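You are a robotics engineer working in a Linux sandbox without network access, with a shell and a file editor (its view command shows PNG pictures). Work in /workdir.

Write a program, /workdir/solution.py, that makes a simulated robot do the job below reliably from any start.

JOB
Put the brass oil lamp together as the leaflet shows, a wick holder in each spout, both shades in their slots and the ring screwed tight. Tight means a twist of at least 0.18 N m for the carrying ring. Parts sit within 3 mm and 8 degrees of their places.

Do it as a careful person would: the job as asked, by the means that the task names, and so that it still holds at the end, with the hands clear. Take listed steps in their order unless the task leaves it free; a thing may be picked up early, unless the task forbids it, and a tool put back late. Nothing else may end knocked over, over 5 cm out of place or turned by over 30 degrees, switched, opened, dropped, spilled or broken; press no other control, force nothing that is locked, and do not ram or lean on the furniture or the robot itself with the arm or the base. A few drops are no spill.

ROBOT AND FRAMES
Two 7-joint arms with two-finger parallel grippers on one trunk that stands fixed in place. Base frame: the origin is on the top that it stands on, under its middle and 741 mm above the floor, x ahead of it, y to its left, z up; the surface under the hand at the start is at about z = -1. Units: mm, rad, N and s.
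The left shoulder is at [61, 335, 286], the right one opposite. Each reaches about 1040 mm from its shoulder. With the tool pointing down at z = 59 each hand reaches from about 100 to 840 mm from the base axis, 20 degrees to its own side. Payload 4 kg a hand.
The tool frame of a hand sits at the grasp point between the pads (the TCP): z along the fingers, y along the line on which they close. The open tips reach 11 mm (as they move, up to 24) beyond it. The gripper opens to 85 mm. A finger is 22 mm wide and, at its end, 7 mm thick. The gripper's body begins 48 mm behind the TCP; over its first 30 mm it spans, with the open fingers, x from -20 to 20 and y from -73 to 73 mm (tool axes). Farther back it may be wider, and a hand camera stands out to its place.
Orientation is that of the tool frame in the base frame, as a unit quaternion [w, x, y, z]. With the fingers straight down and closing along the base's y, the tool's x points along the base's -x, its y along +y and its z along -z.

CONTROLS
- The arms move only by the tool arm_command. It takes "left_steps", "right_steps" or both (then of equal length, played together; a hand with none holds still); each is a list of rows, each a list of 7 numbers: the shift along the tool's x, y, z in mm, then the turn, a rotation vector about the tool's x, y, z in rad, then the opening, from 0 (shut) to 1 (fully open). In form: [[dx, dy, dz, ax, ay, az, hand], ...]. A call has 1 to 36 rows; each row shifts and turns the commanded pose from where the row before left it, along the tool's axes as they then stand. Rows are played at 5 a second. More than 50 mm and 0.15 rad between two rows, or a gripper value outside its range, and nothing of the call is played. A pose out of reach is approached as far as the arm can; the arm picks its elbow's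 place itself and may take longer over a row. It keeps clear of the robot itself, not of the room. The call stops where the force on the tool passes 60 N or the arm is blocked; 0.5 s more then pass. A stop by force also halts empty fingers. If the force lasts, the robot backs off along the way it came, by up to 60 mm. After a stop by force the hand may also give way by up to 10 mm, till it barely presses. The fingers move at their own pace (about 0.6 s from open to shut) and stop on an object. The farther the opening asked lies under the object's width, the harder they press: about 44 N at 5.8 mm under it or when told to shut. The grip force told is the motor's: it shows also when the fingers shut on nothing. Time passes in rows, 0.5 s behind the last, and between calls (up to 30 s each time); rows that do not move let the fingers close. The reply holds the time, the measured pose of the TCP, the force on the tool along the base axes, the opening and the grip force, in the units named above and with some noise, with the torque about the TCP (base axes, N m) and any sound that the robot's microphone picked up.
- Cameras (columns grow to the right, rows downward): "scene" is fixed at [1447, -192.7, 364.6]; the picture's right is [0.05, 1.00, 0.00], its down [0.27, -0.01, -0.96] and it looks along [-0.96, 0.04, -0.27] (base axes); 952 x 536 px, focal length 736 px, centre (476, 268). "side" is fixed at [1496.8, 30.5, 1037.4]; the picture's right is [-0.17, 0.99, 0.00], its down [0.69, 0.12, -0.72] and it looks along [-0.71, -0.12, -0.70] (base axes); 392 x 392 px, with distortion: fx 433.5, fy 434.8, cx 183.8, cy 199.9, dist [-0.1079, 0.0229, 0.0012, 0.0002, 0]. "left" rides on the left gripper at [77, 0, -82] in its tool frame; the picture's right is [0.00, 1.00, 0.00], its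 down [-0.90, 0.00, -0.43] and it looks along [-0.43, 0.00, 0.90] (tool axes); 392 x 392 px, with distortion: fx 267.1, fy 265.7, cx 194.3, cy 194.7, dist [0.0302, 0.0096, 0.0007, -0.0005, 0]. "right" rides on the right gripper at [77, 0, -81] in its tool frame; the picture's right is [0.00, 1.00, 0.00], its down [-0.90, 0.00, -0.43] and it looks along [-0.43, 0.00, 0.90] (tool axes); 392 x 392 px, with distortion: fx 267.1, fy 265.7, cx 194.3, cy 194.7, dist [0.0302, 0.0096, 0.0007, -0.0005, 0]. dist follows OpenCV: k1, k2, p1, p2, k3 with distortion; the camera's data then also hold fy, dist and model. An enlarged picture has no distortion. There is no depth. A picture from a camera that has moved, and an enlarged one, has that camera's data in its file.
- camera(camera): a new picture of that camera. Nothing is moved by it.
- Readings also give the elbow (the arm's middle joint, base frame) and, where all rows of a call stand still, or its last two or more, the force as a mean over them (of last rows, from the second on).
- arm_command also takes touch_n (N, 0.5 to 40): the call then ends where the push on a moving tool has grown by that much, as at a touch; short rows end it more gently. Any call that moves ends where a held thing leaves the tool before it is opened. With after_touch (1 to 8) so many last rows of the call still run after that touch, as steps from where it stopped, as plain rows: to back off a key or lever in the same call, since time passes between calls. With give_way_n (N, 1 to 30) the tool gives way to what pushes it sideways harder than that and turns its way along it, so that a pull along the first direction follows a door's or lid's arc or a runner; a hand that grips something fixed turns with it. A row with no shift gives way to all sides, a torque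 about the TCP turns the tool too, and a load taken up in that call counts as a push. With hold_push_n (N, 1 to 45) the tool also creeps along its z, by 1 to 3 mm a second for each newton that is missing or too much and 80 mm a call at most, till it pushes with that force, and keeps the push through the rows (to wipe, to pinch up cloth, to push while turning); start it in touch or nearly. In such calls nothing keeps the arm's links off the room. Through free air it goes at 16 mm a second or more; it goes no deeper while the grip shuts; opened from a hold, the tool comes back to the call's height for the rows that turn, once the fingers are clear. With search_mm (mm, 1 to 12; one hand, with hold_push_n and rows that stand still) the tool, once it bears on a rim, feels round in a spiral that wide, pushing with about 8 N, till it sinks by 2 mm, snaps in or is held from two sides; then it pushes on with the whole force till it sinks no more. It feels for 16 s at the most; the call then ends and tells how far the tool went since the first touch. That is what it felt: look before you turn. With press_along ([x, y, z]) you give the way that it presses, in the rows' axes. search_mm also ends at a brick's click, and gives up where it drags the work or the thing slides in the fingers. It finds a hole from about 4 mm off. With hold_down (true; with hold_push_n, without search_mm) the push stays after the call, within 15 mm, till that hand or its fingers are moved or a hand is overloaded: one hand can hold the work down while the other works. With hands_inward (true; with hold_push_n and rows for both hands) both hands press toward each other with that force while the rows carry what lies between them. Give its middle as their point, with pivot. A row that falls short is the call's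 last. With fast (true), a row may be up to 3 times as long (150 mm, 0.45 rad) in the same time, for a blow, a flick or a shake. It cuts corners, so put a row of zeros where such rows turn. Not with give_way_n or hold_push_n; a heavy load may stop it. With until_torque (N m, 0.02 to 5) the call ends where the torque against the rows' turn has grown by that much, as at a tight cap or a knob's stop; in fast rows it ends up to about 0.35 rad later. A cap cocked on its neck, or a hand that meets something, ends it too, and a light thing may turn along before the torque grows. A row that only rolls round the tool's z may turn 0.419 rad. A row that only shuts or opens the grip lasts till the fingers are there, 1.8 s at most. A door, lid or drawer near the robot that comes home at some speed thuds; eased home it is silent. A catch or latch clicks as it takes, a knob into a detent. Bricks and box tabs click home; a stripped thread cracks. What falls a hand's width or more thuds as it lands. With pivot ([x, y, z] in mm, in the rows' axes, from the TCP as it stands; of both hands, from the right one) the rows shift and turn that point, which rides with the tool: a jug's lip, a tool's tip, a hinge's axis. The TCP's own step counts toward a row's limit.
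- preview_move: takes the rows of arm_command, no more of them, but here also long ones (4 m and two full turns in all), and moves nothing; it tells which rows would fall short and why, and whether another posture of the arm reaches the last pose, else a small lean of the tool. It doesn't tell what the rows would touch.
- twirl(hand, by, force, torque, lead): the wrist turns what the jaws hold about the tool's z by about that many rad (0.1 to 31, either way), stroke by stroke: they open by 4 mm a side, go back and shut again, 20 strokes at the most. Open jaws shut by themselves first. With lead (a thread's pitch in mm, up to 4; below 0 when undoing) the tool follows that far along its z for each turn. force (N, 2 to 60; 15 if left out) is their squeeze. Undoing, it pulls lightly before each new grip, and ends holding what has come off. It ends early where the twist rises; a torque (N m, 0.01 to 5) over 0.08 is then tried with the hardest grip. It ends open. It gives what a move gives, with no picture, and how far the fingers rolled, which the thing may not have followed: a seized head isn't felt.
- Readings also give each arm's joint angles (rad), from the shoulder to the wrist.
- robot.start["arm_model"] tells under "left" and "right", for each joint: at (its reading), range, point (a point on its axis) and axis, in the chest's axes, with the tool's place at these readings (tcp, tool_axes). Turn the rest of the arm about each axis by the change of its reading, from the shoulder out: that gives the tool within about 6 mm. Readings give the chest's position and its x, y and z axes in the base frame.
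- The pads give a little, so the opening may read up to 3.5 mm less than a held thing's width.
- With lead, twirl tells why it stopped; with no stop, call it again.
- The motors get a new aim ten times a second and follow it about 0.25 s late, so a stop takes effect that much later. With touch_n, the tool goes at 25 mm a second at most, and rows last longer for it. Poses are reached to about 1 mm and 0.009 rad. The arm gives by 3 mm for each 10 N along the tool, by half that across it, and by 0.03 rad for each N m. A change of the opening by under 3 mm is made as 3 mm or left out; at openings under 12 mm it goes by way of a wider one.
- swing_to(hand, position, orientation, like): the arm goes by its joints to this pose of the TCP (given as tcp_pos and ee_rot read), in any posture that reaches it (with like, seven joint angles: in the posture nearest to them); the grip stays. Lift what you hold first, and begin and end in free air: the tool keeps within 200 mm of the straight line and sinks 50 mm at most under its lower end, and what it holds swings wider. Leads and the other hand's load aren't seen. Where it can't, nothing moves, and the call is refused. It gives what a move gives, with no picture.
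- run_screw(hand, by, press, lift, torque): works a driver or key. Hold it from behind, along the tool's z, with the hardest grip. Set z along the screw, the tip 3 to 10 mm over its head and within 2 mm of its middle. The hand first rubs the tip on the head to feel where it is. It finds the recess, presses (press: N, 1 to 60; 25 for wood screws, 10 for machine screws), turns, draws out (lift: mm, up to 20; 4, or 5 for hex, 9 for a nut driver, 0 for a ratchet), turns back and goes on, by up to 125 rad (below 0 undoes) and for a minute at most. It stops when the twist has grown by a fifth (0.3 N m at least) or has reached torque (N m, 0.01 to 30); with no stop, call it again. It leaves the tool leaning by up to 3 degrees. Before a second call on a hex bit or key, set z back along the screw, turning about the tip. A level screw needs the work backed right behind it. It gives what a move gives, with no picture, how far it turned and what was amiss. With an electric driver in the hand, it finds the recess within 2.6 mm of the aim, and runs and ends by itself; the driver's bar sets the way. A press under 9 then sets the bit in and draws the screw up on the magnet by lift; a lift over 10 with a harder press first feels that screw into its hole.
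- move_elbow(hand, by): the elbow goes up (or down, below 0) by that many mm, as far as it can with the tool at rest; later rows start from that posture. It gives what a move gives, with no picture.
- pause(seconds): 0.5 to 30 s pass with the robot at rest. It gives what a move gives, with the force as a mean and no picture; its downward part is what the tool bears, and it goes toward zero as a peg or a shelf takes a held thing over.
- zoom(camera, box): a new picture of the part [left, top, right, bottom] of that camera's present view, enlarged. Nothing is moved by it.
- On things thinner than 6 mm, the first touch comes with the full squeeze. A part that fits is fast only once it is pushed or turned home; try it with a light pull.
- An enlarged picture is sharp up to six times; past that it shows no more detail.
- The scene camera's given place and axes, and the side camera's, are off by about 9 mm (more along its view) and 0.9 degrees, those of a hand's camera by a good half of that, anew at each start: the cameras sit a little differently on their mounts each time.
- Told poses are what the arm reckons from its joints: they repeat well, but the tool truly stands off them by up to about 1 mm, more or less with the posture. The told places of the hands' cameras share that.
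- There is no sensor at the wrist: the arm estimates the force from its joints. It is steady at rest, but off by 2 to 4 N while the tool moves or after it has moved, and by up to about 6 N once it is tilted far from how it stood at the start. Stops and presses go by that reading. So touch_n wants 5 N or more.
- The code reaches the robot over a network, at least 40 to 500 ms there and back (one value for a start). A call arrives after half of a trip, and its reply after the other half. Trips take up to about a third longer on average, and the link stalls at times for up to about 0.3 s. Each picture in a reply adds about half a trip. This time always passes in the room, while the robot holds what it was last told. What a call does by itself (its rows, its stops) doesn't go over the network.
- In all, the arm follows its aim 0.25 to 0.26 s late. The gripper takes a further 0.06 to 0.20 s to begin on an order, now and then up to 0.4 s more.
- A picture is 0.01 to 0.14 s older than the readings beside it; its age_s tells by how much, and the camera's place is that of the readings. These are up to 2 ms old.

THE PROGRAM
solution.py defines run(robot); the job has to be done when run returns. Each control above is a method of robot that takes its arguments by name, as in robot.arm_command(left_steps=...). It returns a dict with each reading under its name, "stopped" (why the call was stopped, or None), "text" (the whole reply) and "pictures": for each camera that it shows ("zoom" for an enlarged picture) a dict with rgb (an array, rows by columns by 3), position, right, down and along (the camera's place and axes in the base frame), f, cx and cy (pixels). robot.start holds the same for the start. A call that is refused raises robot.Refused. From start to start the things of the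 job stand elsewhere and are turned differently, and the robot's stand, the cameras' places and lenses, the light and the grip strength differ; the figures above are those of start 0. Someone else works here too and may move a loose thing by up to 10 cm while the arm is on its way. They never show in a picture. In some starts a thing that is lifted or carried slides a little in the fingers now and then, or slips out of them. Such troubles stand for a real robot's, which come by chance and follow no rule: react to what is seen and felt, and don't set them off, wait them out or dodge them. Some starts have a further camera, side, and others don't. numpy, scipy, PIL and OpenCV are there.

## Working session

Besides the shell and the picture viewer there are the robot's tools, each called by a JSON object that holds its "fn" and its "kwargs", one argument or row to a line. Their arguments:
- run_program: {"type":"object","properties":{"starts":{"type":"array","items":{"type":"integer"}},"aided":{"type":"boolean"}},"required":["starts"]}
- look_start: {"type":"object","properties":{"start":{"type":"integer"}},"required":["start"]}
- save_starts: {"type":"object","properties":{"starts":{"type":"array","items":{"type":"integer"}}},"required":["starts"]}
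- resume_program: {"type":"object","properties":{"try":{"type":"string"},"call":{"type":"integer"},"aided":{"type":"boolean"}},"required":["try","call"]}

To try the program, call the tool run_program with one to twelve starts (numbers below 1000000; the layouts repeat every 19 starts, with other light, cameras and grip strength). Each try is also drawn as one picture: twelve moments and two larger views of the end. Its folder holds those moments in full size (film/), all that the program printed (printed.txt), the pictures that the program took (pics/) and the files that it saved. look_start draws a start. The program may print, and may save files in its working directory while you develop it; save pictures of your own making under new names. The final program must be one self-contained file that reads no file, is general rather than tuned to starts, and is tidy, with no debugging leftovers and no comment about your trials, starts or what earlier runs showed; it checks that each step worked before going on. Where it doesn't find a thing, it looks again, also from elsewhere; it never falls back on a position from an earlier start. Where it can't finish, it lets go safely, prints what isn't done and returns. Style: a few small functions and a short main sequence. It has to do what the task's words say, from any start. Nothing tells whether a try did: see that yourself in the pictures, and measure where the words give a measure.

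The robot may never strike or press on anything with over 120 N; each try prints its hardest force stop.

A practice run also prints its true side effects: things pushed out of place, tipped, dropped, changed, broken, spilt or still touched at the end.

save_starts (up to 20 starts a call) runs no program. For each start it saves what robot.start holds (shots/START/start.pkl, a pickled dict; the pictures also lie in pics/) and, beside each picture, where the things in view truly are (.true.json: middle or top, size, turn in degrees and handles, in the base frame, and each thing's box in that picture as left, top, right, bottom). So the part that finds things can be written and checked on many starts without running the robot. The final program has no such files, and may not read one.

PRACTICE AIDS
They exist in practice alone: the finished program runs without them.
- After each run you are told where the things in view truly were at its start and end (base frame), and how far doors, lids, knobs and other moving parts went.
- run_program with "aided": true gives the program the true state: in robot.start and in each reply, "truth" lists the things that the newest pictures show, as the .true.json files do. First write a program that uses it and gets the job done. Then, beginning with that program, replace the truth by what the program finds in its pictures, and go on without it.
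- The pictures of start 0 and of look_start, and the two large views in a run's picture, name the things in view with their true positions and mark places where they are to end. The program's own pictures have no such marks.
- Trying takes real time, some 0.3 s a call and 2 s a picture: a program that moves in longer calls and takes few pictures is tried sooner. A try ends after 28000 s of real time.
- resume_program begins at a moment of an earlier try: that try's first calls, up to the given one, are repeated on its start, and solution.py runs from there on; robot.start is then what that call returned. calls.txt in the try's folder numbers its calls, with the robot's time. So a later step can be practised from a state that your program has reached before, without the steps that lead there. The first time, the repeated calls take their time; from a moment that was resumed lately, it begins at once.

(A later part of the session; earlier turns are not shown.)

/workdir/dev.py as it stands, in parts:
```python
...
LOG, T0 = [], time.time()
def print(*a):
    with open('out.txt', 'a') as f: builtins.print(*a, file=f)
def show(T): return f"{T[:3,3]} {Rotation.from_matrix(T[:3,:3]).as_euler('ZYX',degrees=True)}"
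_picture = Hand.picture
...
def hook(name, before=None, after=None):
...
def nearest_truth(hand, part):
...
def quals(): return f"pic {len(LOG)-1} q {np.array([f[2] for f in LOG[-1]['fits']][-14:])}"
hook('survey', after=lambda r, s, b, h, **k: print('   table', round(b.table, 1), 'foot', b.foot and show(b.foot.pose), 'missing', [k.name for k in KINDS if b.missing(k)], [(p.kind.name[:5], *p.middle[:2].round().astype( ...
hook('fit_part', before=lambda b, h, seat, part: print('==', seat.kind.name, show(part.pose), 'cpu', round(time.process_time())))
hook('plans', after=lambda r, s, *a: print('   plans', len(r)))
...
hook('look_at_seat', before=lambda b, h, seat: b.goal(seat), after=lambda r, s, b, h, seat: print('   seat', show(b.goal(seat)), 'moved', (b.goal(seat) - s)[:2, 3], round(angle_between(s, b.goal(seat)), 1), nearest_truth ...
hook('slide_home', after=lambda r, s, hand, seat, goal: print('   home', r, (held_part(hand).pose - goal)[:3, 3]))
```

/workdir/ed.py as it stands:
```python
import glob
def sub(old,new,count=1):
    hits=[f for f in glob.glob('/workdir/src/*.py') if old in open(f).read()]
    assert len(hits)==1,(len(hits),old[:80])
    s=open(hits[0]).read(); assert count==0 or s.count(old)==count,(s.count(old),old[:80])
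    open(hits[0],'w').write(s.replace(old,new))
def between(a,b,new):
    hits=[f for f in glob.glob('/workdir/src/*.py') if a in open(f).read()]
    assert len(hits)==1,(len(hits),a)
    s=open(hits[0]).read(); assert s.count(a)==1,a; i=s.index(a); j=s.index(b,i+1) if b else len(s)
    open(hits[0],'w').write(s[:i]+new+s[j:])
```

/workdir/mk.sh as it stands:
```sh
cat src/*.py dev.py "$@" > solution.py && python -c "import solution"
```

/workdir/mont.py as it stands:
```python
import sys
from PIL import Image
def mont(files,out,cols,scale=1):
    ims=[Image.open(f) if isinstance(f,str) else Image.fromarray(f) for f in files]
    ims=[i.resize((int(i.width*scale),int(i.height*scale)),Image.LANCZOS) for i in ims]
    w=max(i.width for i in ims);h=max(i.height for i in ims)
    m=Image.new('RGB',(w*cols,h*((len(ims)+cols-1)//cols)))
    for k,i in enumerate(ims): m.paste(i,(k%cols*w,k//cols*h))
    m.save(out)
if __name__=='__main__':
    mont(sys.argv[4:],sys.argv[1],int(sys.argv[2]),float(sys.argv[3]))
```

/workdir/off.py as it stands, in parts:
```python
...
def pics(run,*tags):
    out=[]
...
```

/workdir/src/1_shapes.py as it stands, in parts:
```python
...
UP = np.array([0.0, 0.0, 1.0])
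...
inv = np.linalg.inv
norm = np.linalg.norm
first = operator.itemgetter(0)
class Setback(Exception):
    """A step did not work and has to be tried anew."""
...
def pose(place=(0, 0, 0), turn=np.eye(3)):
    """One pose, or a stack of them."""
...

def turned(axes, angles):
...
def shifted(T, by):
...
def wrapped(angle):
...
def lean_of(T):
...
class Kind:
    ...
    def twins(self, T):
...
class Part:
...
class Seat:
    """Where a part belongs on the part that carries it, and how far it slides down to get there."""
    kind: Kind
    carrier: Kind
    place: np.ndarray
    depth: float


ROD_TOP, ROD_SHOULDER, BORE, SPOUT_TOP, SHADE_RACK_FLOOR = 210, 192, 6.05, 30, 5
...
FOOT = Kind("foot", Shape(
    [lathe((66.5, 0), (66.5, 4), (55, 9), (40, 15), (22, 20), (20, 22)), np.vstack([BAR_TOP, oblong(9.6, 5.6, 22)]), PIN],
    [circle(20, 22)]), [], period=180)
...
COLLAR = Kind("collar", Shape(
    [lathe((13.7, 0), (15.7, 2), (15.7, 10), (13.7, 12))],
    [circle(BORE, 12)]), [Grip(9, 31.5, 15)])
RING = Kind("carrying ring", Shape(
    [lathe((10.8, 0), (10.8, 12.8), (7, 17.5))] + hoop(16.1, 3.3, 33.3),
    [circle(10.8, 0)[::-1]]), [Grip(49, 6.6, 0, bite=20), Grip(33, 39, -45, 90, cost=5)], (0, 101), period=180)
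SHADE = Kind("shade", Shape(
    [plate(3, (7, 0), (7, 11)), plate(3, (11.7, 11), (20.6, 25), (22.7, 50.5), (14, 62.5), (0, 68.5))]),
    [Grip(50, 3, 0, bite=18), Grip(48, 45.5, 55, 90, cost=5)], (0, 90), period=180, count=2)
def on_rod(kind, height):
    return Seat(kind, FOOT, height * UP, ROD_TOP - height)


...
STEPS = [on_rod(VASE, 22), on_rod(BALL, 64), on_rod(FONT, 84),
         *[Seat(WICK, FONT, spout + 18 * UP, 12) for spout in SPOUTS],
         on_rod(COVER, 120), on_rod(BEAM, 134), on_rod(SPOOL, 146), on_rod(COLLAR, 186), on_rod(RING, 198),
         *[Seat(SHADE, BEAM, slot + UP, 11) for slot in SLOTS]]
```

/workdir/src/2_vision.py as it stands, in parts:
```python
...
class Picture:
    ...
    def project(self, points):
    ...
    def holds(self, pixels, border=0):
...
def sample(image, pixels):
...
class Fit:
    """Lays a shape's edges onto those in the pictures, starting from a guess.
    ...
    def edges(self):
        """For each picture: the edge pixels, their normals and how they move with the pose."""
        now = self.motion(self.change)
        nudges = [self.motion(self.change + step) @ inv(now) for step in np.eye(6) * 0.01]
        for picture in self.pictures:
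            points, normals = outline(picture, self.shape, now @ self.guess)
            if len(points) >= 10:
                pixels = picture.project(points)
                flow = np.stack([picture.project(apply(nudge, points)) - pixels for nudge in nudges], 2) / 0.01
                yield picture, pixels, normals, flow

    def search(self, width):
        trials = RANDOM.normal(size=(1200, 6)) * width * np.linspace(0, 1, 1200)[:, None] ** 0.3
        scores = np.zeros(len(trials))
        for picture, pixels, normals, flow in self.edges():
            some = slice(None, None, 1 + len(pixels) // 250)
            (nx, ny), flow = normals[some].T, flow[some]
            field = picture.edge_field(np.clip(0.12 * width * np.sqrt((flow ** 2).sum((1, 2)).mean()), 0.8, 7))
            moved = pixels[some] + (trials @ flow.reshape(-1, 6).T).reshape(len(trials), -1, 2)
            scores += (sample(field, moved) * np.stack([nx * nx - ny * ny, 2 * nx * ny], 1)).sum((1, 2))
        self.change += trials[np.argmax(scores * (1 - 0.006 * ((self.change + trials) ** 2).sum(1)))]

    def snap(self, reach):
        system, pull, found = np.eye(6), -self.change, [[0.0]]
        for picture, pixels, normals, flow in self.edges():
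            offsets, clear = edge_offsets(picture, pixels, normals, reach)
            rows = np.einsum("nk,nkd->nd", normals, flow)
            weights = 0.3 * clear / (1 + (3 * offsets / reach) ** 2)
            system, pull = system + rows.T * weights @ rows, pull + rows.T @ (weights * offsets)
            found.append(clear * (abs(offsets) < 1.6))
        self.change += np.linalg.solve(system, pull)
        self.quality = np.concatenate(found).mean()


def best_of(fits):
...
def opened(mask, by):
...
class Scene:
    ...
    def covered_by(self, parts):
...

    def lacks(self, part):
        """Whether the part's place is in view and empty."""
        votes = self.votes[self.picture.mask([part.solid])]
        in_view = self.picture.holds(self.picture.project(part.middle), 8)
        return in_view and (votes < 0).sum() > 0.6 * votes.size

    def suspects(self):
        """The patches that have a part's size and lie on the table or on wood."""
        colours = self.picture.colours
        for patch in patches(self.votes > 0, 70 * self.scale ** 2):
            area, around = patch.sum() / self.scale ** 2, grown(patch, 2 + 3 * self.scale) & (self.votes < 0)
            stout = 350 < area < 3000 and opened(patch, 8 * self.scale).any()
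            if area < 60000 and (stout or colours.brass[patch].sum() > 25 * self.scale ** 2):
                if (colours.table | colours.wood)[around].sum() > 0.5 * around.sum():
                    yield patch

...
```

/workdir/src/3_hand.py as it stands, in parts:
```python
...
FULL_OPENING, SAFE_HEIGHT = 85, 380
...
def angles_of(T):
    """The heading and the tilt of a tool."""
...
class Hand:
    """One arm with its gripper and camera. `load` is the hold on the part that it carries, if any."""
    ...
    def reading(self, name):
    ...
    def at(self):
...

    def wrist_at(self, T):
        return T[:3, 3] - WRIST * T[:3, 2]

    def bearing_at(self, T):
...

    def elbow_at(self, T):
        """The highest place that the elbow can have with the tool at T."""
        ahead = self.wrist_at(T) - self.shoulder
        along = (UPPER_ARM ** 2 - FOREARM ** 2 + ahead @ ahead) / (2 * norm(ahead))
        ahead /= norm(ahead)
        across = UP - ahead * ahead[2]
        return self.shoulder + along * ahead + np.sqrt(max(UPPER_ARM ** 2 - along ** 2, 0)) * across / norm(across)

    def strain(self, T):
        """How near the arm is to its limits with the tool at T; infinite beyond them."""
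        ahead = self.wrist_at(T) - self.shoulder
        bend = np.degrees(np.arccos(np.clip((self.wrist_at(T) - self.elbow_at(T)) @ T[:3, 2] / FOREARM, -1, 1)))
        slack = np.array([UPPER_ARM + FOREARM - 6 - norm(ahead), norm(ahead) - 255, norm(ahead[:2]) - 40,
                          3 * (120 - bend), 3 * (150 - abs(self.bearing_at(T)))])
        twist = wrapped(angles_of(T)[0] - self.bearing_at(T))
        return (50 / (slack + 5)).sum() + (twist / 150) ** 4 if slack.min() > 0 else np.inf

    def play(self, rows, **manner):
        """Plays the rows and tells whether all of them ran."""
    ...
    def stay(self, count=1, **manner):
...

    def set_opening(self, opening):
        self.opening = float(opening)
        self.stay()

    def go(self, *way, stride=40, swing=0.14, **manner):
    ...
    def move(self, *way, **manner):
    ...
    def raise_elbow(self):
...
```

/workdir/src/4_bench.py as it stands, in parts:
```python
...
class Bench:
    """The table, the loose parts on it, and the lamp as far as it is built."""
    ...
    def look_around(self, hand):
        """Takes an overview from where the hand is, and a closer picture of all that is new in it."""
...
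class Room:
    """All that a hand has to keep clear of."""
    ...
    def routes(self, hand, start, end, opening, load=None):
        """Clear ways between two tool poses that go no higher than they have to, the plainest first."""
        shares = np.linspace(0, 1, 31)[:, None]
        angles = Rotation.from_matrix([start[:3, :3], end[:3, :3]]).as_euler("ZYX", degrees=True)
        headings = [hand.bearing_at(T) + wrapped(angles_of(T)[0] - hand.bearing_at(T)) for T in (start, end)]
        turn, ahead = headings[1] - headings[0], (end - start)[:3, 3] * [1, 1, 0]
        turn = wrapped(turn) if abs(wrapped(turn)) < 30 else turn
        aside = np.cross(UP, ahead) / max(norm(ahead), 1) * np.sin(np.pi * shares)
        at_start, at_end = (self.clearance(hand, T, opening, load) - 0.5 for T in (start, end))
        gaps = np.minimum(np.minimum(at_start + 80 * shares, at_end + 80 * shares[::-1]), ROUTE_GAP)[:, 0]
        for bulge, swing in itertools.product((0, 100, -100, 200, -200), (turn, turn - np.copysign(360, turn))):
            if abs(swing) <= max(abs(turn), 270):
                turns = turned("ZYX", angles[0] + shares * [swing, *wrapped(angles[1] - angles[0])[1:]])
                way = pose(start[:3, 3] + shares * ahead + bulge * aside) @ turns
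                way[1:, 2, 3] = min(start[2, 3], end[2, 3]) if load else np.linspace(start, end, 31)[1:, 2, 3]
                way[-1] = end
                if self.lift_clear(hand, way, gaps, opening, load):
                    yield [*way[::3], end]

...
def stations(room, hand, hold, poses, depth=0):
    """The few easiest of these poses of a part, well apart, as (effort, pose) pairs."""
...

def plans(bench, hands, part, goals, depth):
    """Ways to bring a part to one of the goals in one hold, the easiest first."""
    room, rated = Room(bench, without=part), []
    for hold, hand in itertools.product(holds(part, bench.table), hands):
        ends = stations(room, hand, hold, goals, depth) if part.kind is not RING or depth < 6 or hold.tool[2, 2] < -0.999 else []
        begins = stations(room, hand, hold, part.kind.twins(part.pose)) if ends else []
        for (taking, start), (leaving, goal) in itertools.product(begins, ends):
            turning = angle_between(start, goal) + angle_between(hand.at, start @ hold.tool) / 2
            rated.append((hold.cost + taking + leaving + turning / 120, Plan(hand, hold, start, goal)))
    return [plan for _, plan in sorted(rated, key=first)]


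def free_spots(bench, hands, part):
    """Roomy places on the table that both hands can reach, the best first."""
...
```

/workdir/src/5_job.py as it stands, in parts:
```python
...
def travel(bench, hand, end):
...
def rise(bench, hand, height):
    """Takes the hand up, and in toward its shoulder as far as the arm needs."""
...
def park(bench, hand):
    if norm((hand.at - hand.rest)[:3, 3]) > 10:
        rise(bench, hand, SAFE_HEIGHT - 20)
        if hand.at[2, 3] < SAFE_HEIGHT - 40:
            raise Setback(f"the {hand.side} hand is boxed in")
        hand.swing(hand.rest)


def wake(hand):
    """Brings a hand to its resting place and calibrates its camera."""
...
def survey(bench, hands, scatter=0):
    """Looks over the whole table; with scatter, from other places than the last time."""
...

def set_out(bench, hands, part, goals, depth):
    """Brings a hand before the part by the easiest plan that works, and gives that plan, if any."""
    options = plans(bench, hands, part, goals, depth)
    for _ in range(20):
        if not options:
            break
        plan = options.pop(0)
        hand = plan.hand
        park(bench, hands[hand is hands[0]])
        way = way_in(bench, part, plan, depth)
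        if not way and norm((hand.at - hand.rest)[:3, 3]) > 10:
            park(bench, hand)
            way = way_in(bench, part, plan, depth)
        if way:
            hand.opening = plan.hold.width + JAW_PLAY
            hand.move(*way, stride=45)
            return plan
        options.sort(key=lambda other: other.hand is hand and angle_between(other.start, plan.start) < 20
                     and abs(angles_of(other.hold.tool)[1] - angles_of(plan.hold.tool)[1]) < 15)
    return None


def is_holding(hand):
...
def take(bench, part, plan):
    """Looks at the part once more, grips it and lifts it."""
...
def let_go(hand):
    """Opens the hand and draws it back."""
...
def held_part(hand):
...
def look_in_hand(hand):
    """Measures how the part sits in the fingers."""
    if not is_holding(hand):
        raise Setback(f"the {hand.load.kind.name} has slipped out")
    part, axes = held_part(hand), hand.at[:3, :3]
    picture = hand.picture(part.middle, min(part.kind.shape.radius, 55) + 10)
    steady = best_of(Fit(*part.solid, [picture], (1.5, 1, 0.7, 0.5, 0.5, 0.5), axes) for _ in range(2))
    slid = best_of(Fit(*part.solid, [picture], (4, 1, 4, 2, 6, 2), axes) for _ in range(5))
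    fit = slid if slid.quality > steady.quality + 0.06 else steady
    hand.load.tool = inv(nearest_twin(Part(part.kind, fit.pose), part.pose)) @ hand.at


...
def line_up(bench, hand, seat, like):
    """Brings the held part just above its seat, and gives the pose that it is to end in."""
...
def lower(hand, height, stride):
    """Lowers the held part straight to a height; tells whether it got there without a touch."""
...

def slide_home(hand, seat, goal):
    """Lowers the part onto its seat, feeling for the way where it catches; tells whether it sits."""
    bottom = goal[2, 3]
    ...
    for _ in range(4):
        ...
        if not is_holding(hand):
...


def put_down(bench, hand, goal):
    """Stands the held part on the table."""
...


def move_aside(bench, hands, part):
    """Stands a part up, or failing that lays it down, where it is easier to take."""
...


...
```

View /tmp/a.png

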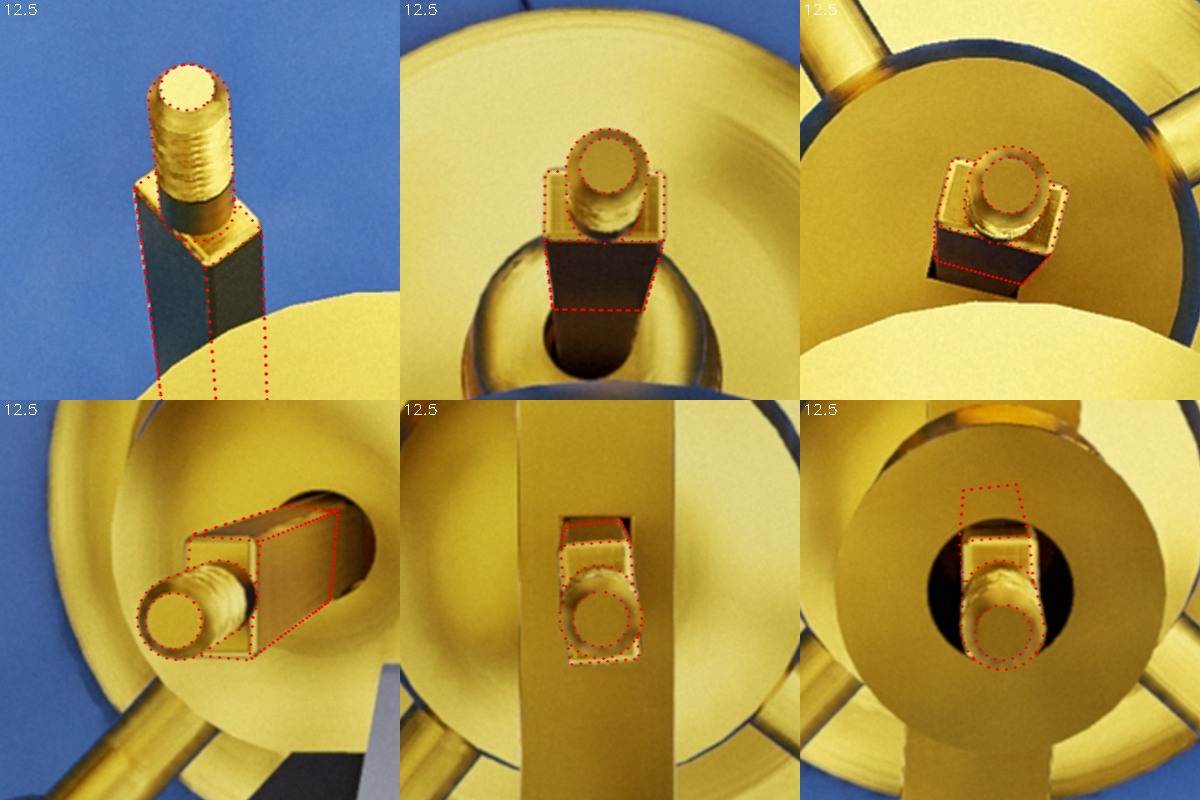

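```bash
cd /workdir
cat > /tmp/e.py <<'EOF'
import sys; sys.path.insert(0,'/workdir')
from ed import *
between('    def lacks(self, part):','    def suspects(self):','''    def lacks(self, part):
        """Whether the part's place is in plain view and empty."""
        mask = opened(self.picture.mask([part.solid]), 2)
        in_view = self.picture.holds(self.picture.project(part.middle), 8)
        return in_view and (self.votes[self.covered_by([part])] >= 0).sum() < 0.4 * mask.sum()

''')
# direction weights
sub('''        """For each picture: the edge pixels, their normals and how they move with the pose."""''',
    '''        """For each picture: the edge pixels, their normals, how they move with the pose, and weights that favour rare directions."""''')
sub('''                yield picture, pixels, normals, flow
''','''                rarity = 1 / (0.05 + ((normals @ (normals.T @ normals)) * normals).sum(1) / len(normals))
                yield picture, pixels, normals, flow, rarity / rarity.mean()
''')
sub('''        for picture, pixels, normals, flow in self.edges():''','''        for picture, pixels, normals, flow, rarity in self.edges():''',2)
sub('''            scores += (sample(field, moved) * np.stack([nx * nx - ny * ny, 2 * nx * ny], 1)).sum((1, 2))''',
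    '''            scores += (sample(field, moved) * np.stack([nx * nx - ny * ny, 2 * nx * ny], 1)).sum(2) @ rarity[some]''')
sub('''weights = 0.3 * clear /''','''weights = 0.3 * rarity * clear /''')
sub('''found.append(clear * (abs''','''found.append(rarity * clear * (abs''')
sub('''        twist = wrapped(angles_of(T)[0] - self.bearing_at(T))
        return (50 / (slack + 5)).sum() + (twist / 150) ** 4 if''','''        return (50 / (slack + 5)).sum() + (self.twist_at(T) / 150) ** 4 if''')
sub('''    def elbow_at(self, T):''','''    def twist_at(self, T):
        return wrapped(angles_of(T)[0] - self.bearing_at(T))

    def elbow_at(self, T):''')
sub('''[hand.bearing_at(T) + wrapped(angles_of(T)[0] - hand.bearing_at(T)) for T in (start, end)]''','''[hand.bearing_at(T) + hand.twist_at(T) for T in (start, end)]''')
sub('''    def set_opening(self, opening):''','''    def roll(self, angle, **manner):
        count = int(abs(angle) / 22) + 1
        return self.play([[0, 0, 0, 0, 0, float(np.radians(angle / count)), self.opening / FULL_OPENING]] * count, **manner)

    def set_opening(self, opening):''')
sub('''        ends = stations(room, hand, hold, goals, depth) if part.kind is not RING or depth < 6 or hold.tool[2, 2] < -0.999 else []
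''','''        ends = stations(room, hand, hold, goals, depth) if lean_of(hold.tool) > 179 or not axial else []
''')
sub('''def plans(bench, hands, part, goals, depth):
    """Ways to bring a part to one of the goals in one hold, the easiest first."""''','''def plans(bench, hands, part, goals, depth, axial):
    """Ways to bring a part to one of the goals in one hold, the easiest first; an axial hold can spin the part."""''')
sub('def set_out(bench, hands, part, goals, depth):','def set_out(bench, hands, part, goals, depth, axial=False):')
sub('options = plans(bench, hands, part, goals, depth)','options = plans(bench, hands, part, goals, depth, axial)')
between('def slide_home(hand, seat, goal):','def put_down(','''def slide_home(hand, seat, goal, spiral):
    """Lowers the part onto its seat, feeling for the way where it catches; tells whether it got there."""
    bottom = goal[2, 3]
    stages = [(bottom + max(seat.depth - 22, 0), 2), (bottom + 7, 5), (bottom - 4, 1.5)]
    for _ in range(4):
        all(lower(hand, height, stride) for height, stride in stages)
        caught_at = held_part(hand).pose[2, 3]
        if caught_at < bottom + seat.leeway or not is_holding(hand):
            break
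        hand.stay(2, search_mm=spiral, hold_push_n=10, press_along=(-hand.at[2, :3]).tolist())
        if held_part(hand).pose[2, 3] > caught_at - 1.5:
            break
    return is_holding(hand) and held_part(hand).pose[2, 3] < bottom + seat.leeway


def is_seated(bench, hand, part):
    """Looks, if need be from several places, whether a part sits where it belongs."""
    for step in ((0, 0, 0), (-15, 25, -25), (0, -50, 0)):
        if any(step):
            travel(bench, hand, hand.at @ pose(step))
        picture = hand.picture(part.middle, min(part.kind.shape.radius, 70) + 15)
        picture.screens += [other.solid for other in bench.lamp]
        fit = best_of(Fit(*part.solid, [picture], (1.5, 1.5, 1.5, 2, 2, 3)) for _ in range(4))
        if fit.quality > 0.55 and norm((fit.pose - part.pose)[:3, 3]) < 5 and lean_of(fit.pose) < 8:
            return True
    return False


''')
sub('''    """Where a part belongs on the part that carries it, and how far it slides down to get there."""
    kind: Kind
    carrier: Kind
    place: np.ndarray
    depth: float
''','''    """Where a part belongs on the part that carries it.

    It slides down by `depth` to get there, and there is nothing to catch on in the last `leeway` of that.
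    """
    kind: Kind
    carrier: Kind
    place: np.ndarray
    depth: float
    leeway: float = 6
''')
sub('''    return Seat(kind, FOOT, height * UP, ROD_TOP - height)''','''    return Seat(kind, FOOT, height * UP, ROD_TOP - height, np.clip(ROD_SHOULDER - height - 3, 3, 12))''')
sub('''on_rod(COLLAR, 186), on_rod(RING, 198),
''','''on_rod(COLLAR, 186),
         Seat(RING, FOOT, 198 * UP, 12, 8),
''')
between('def move_aside(bench, hands, part):',None,'''def resting_places(bench, hands, part):
    """For each roomy spot, the poses in which a part can be left there: first upright, then lying."""
    leans = part.kind.leans[part.kind is SHADE:2]
    for lean, spot in itertools.product(leans, free_spots(bench, hands, part)):
        resting = part.kind.resting(lean, bench.table)[0]
        yield [pose(spot) @ turned("z", yaw) @ resting for yaw in range(0, 360, 15)]


def move_aside(bench, hands, part):
    """Puts a part where it is easier to take, and tells whether there was a way to."""
    for goals in resting_places(bench, hands, part):
        plan = set_out(bench, hands, part, goals, 5)
        if plan:
            take(bench, part, plan)
            put_down(bench, plan.hand, plan.goal)
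            return True
    return False


def unload(bench, hand):
    """Frees the hand, leaving what it still holds on the table."""
    if is_holding(hand):
        for goals in resting_places(bench, [hand], held_part(hand)):
            for _, goal in stations(Room(bench), hand, hand.load, goals) if is_holding(hand) else []:
                with contextlib.suppress(Setback):
                    put_down(bench, hand, goal)
                if not is_holding(hand):
                    break
    if hand.load and not is_holding(hand):
        let_go(hand)


# ---------------------------------------------------------------- the ring

TIGHT = 0.27


def grip_anew(hand, axis):
    """Lets the ring stand and takes it again half a turn back, with the tool at a point of its axis."""
    hand.set_opening(55)
    hand.roll(-180)
    hand.go(pose(axis, hand.at[:3, :3]))
    hand.set_opening(0)


def screw_tight(hand):
    """Turns the ring, which sits on the thread, until the twist shows that it is tight."""
    axis, total = hand.at[:3, 3] - 2 * UP, 0
    hand.stay(3)
    idle = hand.reading("moment")[2]
    for _ in range(24):
        if hand.twist_at(hand.at) < -70:
            grip_anew(hand, axis)
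        if not is_holding(hand):
            break
        before = hand.at
        if hand.roll(hand.twist_at(before) + 95, hold_push_n=6 if total < 1900 else 25, until_torque=0.33):
            axis[:2] = (before + hand.at)[:2, 3] / 2
        else:
            hand.roll(10)
            hand.stay(3)
            if hand.reading("moment")[2] - idle > TIGHT:
                return
        total += hand.twist_at(before) - hand.twist_at(hand.at)
    raise Setback("the carrying ring does not get tight")


# ---------------------------------------------------------------- the job

def fit_part(bench, seat, part, plan):
    """Takes a part, brings it to its seat and makes sure that it sits there."""
    hand = plan.hand
    take(bench, part, plan)
    for spiral in (2, 3.5, 5):
        goal = line_up(bench, hand, seat, plan.goal)
        if slide_home(hand, seat, goal, spiral) or not is_holding(hand):
            break
        hand.move(shifted(hand.at, (goal[2, 3] + seat.depth + 15 - held_part(hand).pose[2, 3]) * UP), stride=10)
    else:
        raise Setback(f"the {seat.kind.name} does not go home")
    if seat.kind is RING:
        screw_tight(hand)
        goal = pose(goal[:3, 3], held_part(hand).pose[:3, :3])
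    let_go(hand)
    if not is_seated(bench, hand, Part(seat.kind, goal)):
        raise Setback(f"the {seat.kind.name} does not sit in its place")
    bench.fitted[seat] = Part(seat.kind, goal)
    hand.raise_elbow()


def advance(bench, hands, seat):
    """Fits a part to the seat if one can be brought there; else moves one, or its neighbour, to a better place."""
    spare = bench.spare(seat.kind)
    for part in spare:
        plan = set_out(bench, hands, part, seat.kind.twins(bench.goal(seat)), seat.depth, axial=seat.kind is RING)
        if plan:
            return fit_part(bench, seat, part, plan)
    neighbours = sorted((part for part in bench.loose if part not in spare), key=lambda part: norm(part.middle - spare[0].middle))
    if not any(move_aside(bench, hands, part) for part in spare + neighbours[:3]):
        raise Setback(f"the {seat.kind.name} cannot be taken where it is")


def recover(bench, hands):
    """Frees the hand that was at work, takes it up and looks how things stand now."""
    for hand in hands:
        if not hand.is_parked():
            with contextlib.suppress(Setback):
                unload(bench, hand)
            rise(bench, hand, SAFE_HEIGHT - 20)
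            if not hand.load:
                hand.set_opening(FULL_OPENING if hand.at[2, 3] > 300 else hand.opening)
                bench.look_around(hand)


def complete(bench, hands, seat):
    """Works on one step until it is done, and tells whether it is."""
    for _ in range(10):
        try:
            if any(hand.load for hand in hands):
                raise Setback("a hand is not free")
            if bench.foot and bench.spare(seat.kind):
                advance(bench, hands, seat)
            else:
                survey(bench, hands, scatter=1)
        except Setback as setback:
            print(f"Setback: {setback}.")
            recover(bench, hands)
        if seat in bench.fitted:
            return True
    return False


def run(robot):
    hands, bench = [Hand(robot, "left"), Hand(robot, "right")], Bench()
    with contextlib.suppress(Setback):
        for hand in hands:
            wake(hand)
        survey(bench, hands)
        all(complete(bench, hands, seat) for seat in STEPS)
    for hand in hands:
        with contextlib.suppress(Setback):
            park(bench, hand)
    undone = [seat.kind.name for seat in STEPS if seat not in bench.fitted]
    print("Not fitted: " + ", ".join(undone) if undone else "The lamp is put together.")
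''')
sub('''    def wrist_at(self, T):''','''    def is_parked(self):
        return norm((self.at - self.rest)[:3, 3]) < 10

    def wrist_at(self, T):''')
sub('''    if norm((hand.at - hand.rest)[:3, 3]) > 10:
        rise''','''    if not hand.is_parked():
        rise''')
sub('''if not way and norm((hand.at - hand.rest)[:3, 3]) > 10:''','''if not way and not hand.is_parked():''')
s=open('/workdir/dev.py').read()
s=s.replace("hook('fit_part', before=lambda b, h, seat, part: print('==', seat.kind.name, show(part.pose), 'cpu', round(time.process_time())))",
"hook('advance', before=lambda b, h, seat: print('==', seat.kind.name, show(b.spare(seat.kind)[0].pose), 'cpu', round(time.process_time()), 'call', h[0].robot.n))\nhook('is_seated', after=lambda r, s, b, h, part: print('   seated', r, show(inv(part.pose) @ max(LOG[-1]['fits'], key=lambda f: f[2])[1]), nearest_truth(h, part), quals()))\nhook('screw_tight', after=lambda r, s, h: print('   tight', h.reading('moment')))")
s=s.replace("lambda r, s, hand, seat, goal:","lambda r, s, hand, seat, goal, sp:")
s=s.replace("    with open('out.txt', 'a') as f: builtins.print(*a, file=f)","    with open('out.txt', 'a') as f: builtins.print(*a, file=f)\n    if str(a[0]).startswith(('Setback', 'Not fitted', 'The lamp')): builtins.print(*a)")
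open('/workdir/dev.py','w').write(s)
EOF
python /tmp/e.py && sh mk.sh && cat > /tmp/v.py <<'EOF'
import sys; sys.path.insert(0,'/workdir')
from off import *
P=pics('009_start4')
for n in (86,):
    p=P[n]; g=p.c['fits'][0][3]; ax=p.c['at'][:3,:3]
    for sp in ((1.5,1,.7,.5,.5,.5),(4,1,4,2,6,2)):
        for i in range(5):
            f=Fit(SHADE.shape,g,[p],sp,ax); print(n,sp,f.change*f.spread,round(f.quality,2))
EOF
python /tmp/v.py
```

```text
86 (1.5, 1, 0.7, 0.5, 0.5, 0.5) [-1.27  0.32  1.32  0.05 -0.17 -0.14] 0.75
86 (1.5, 1, 0.7, 0.5, 0.5, 0.5) [-0.77  0.48  0.12 -0.28  0.24 -0.16] 0.69
86 (1.5, 1, 0.7, 0.5, 0.5, 0.5) [-1.24  0.61  1.3  -0.29 -0.17 -0.1 ] 0.72
86 (1.5, 1, 0.7, 0.5, 0.5, 0.5) [-0.78  0.45  0.11 -0.31  0.25 -0.16] 0.72
86 (1.5, 1, 0.7, 0.5, 0.5, 0.5) [-0.81  0.54  0.15 -0.38  0.23 -0.15] 0.65
86 (4, 1, 4, 2, 6, 2) [ 1.29  0.67  3.56 -0.37 -2.22 -0.67] 0.71
86 (4, 1, 4, 2, 6, 2) [ 1.22  0.7   3.73  1.06 -1.68 -2.33] 0.81
86 (4, 1, 4, 2, 6, 2) [ 1.24  0.81  3.67  0.78 -1.75 -2.4 ] 0.79
86 (4, 1, 4, 2, 6, 2) [ 1.24  0.67  3.71  1.14 -1.77 -2.34] 0.77
86 (4, 1, 4, 2, 6, 2) [ 1.53  0.25 -4.69 -0.74  2.36 -0.04] 0.64
```

```bash
cd /workdir && python - <<'EOF'
from ed import *
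sub("fit = slid if slid.quality > steady.quality + 0.06 else steady","fit = slid if slid.quality > steady.quality + (0.15 if part.kind is SHADE else 0.06) else steady")
EOF
sh mk.sh
```

```text
(no output)
```

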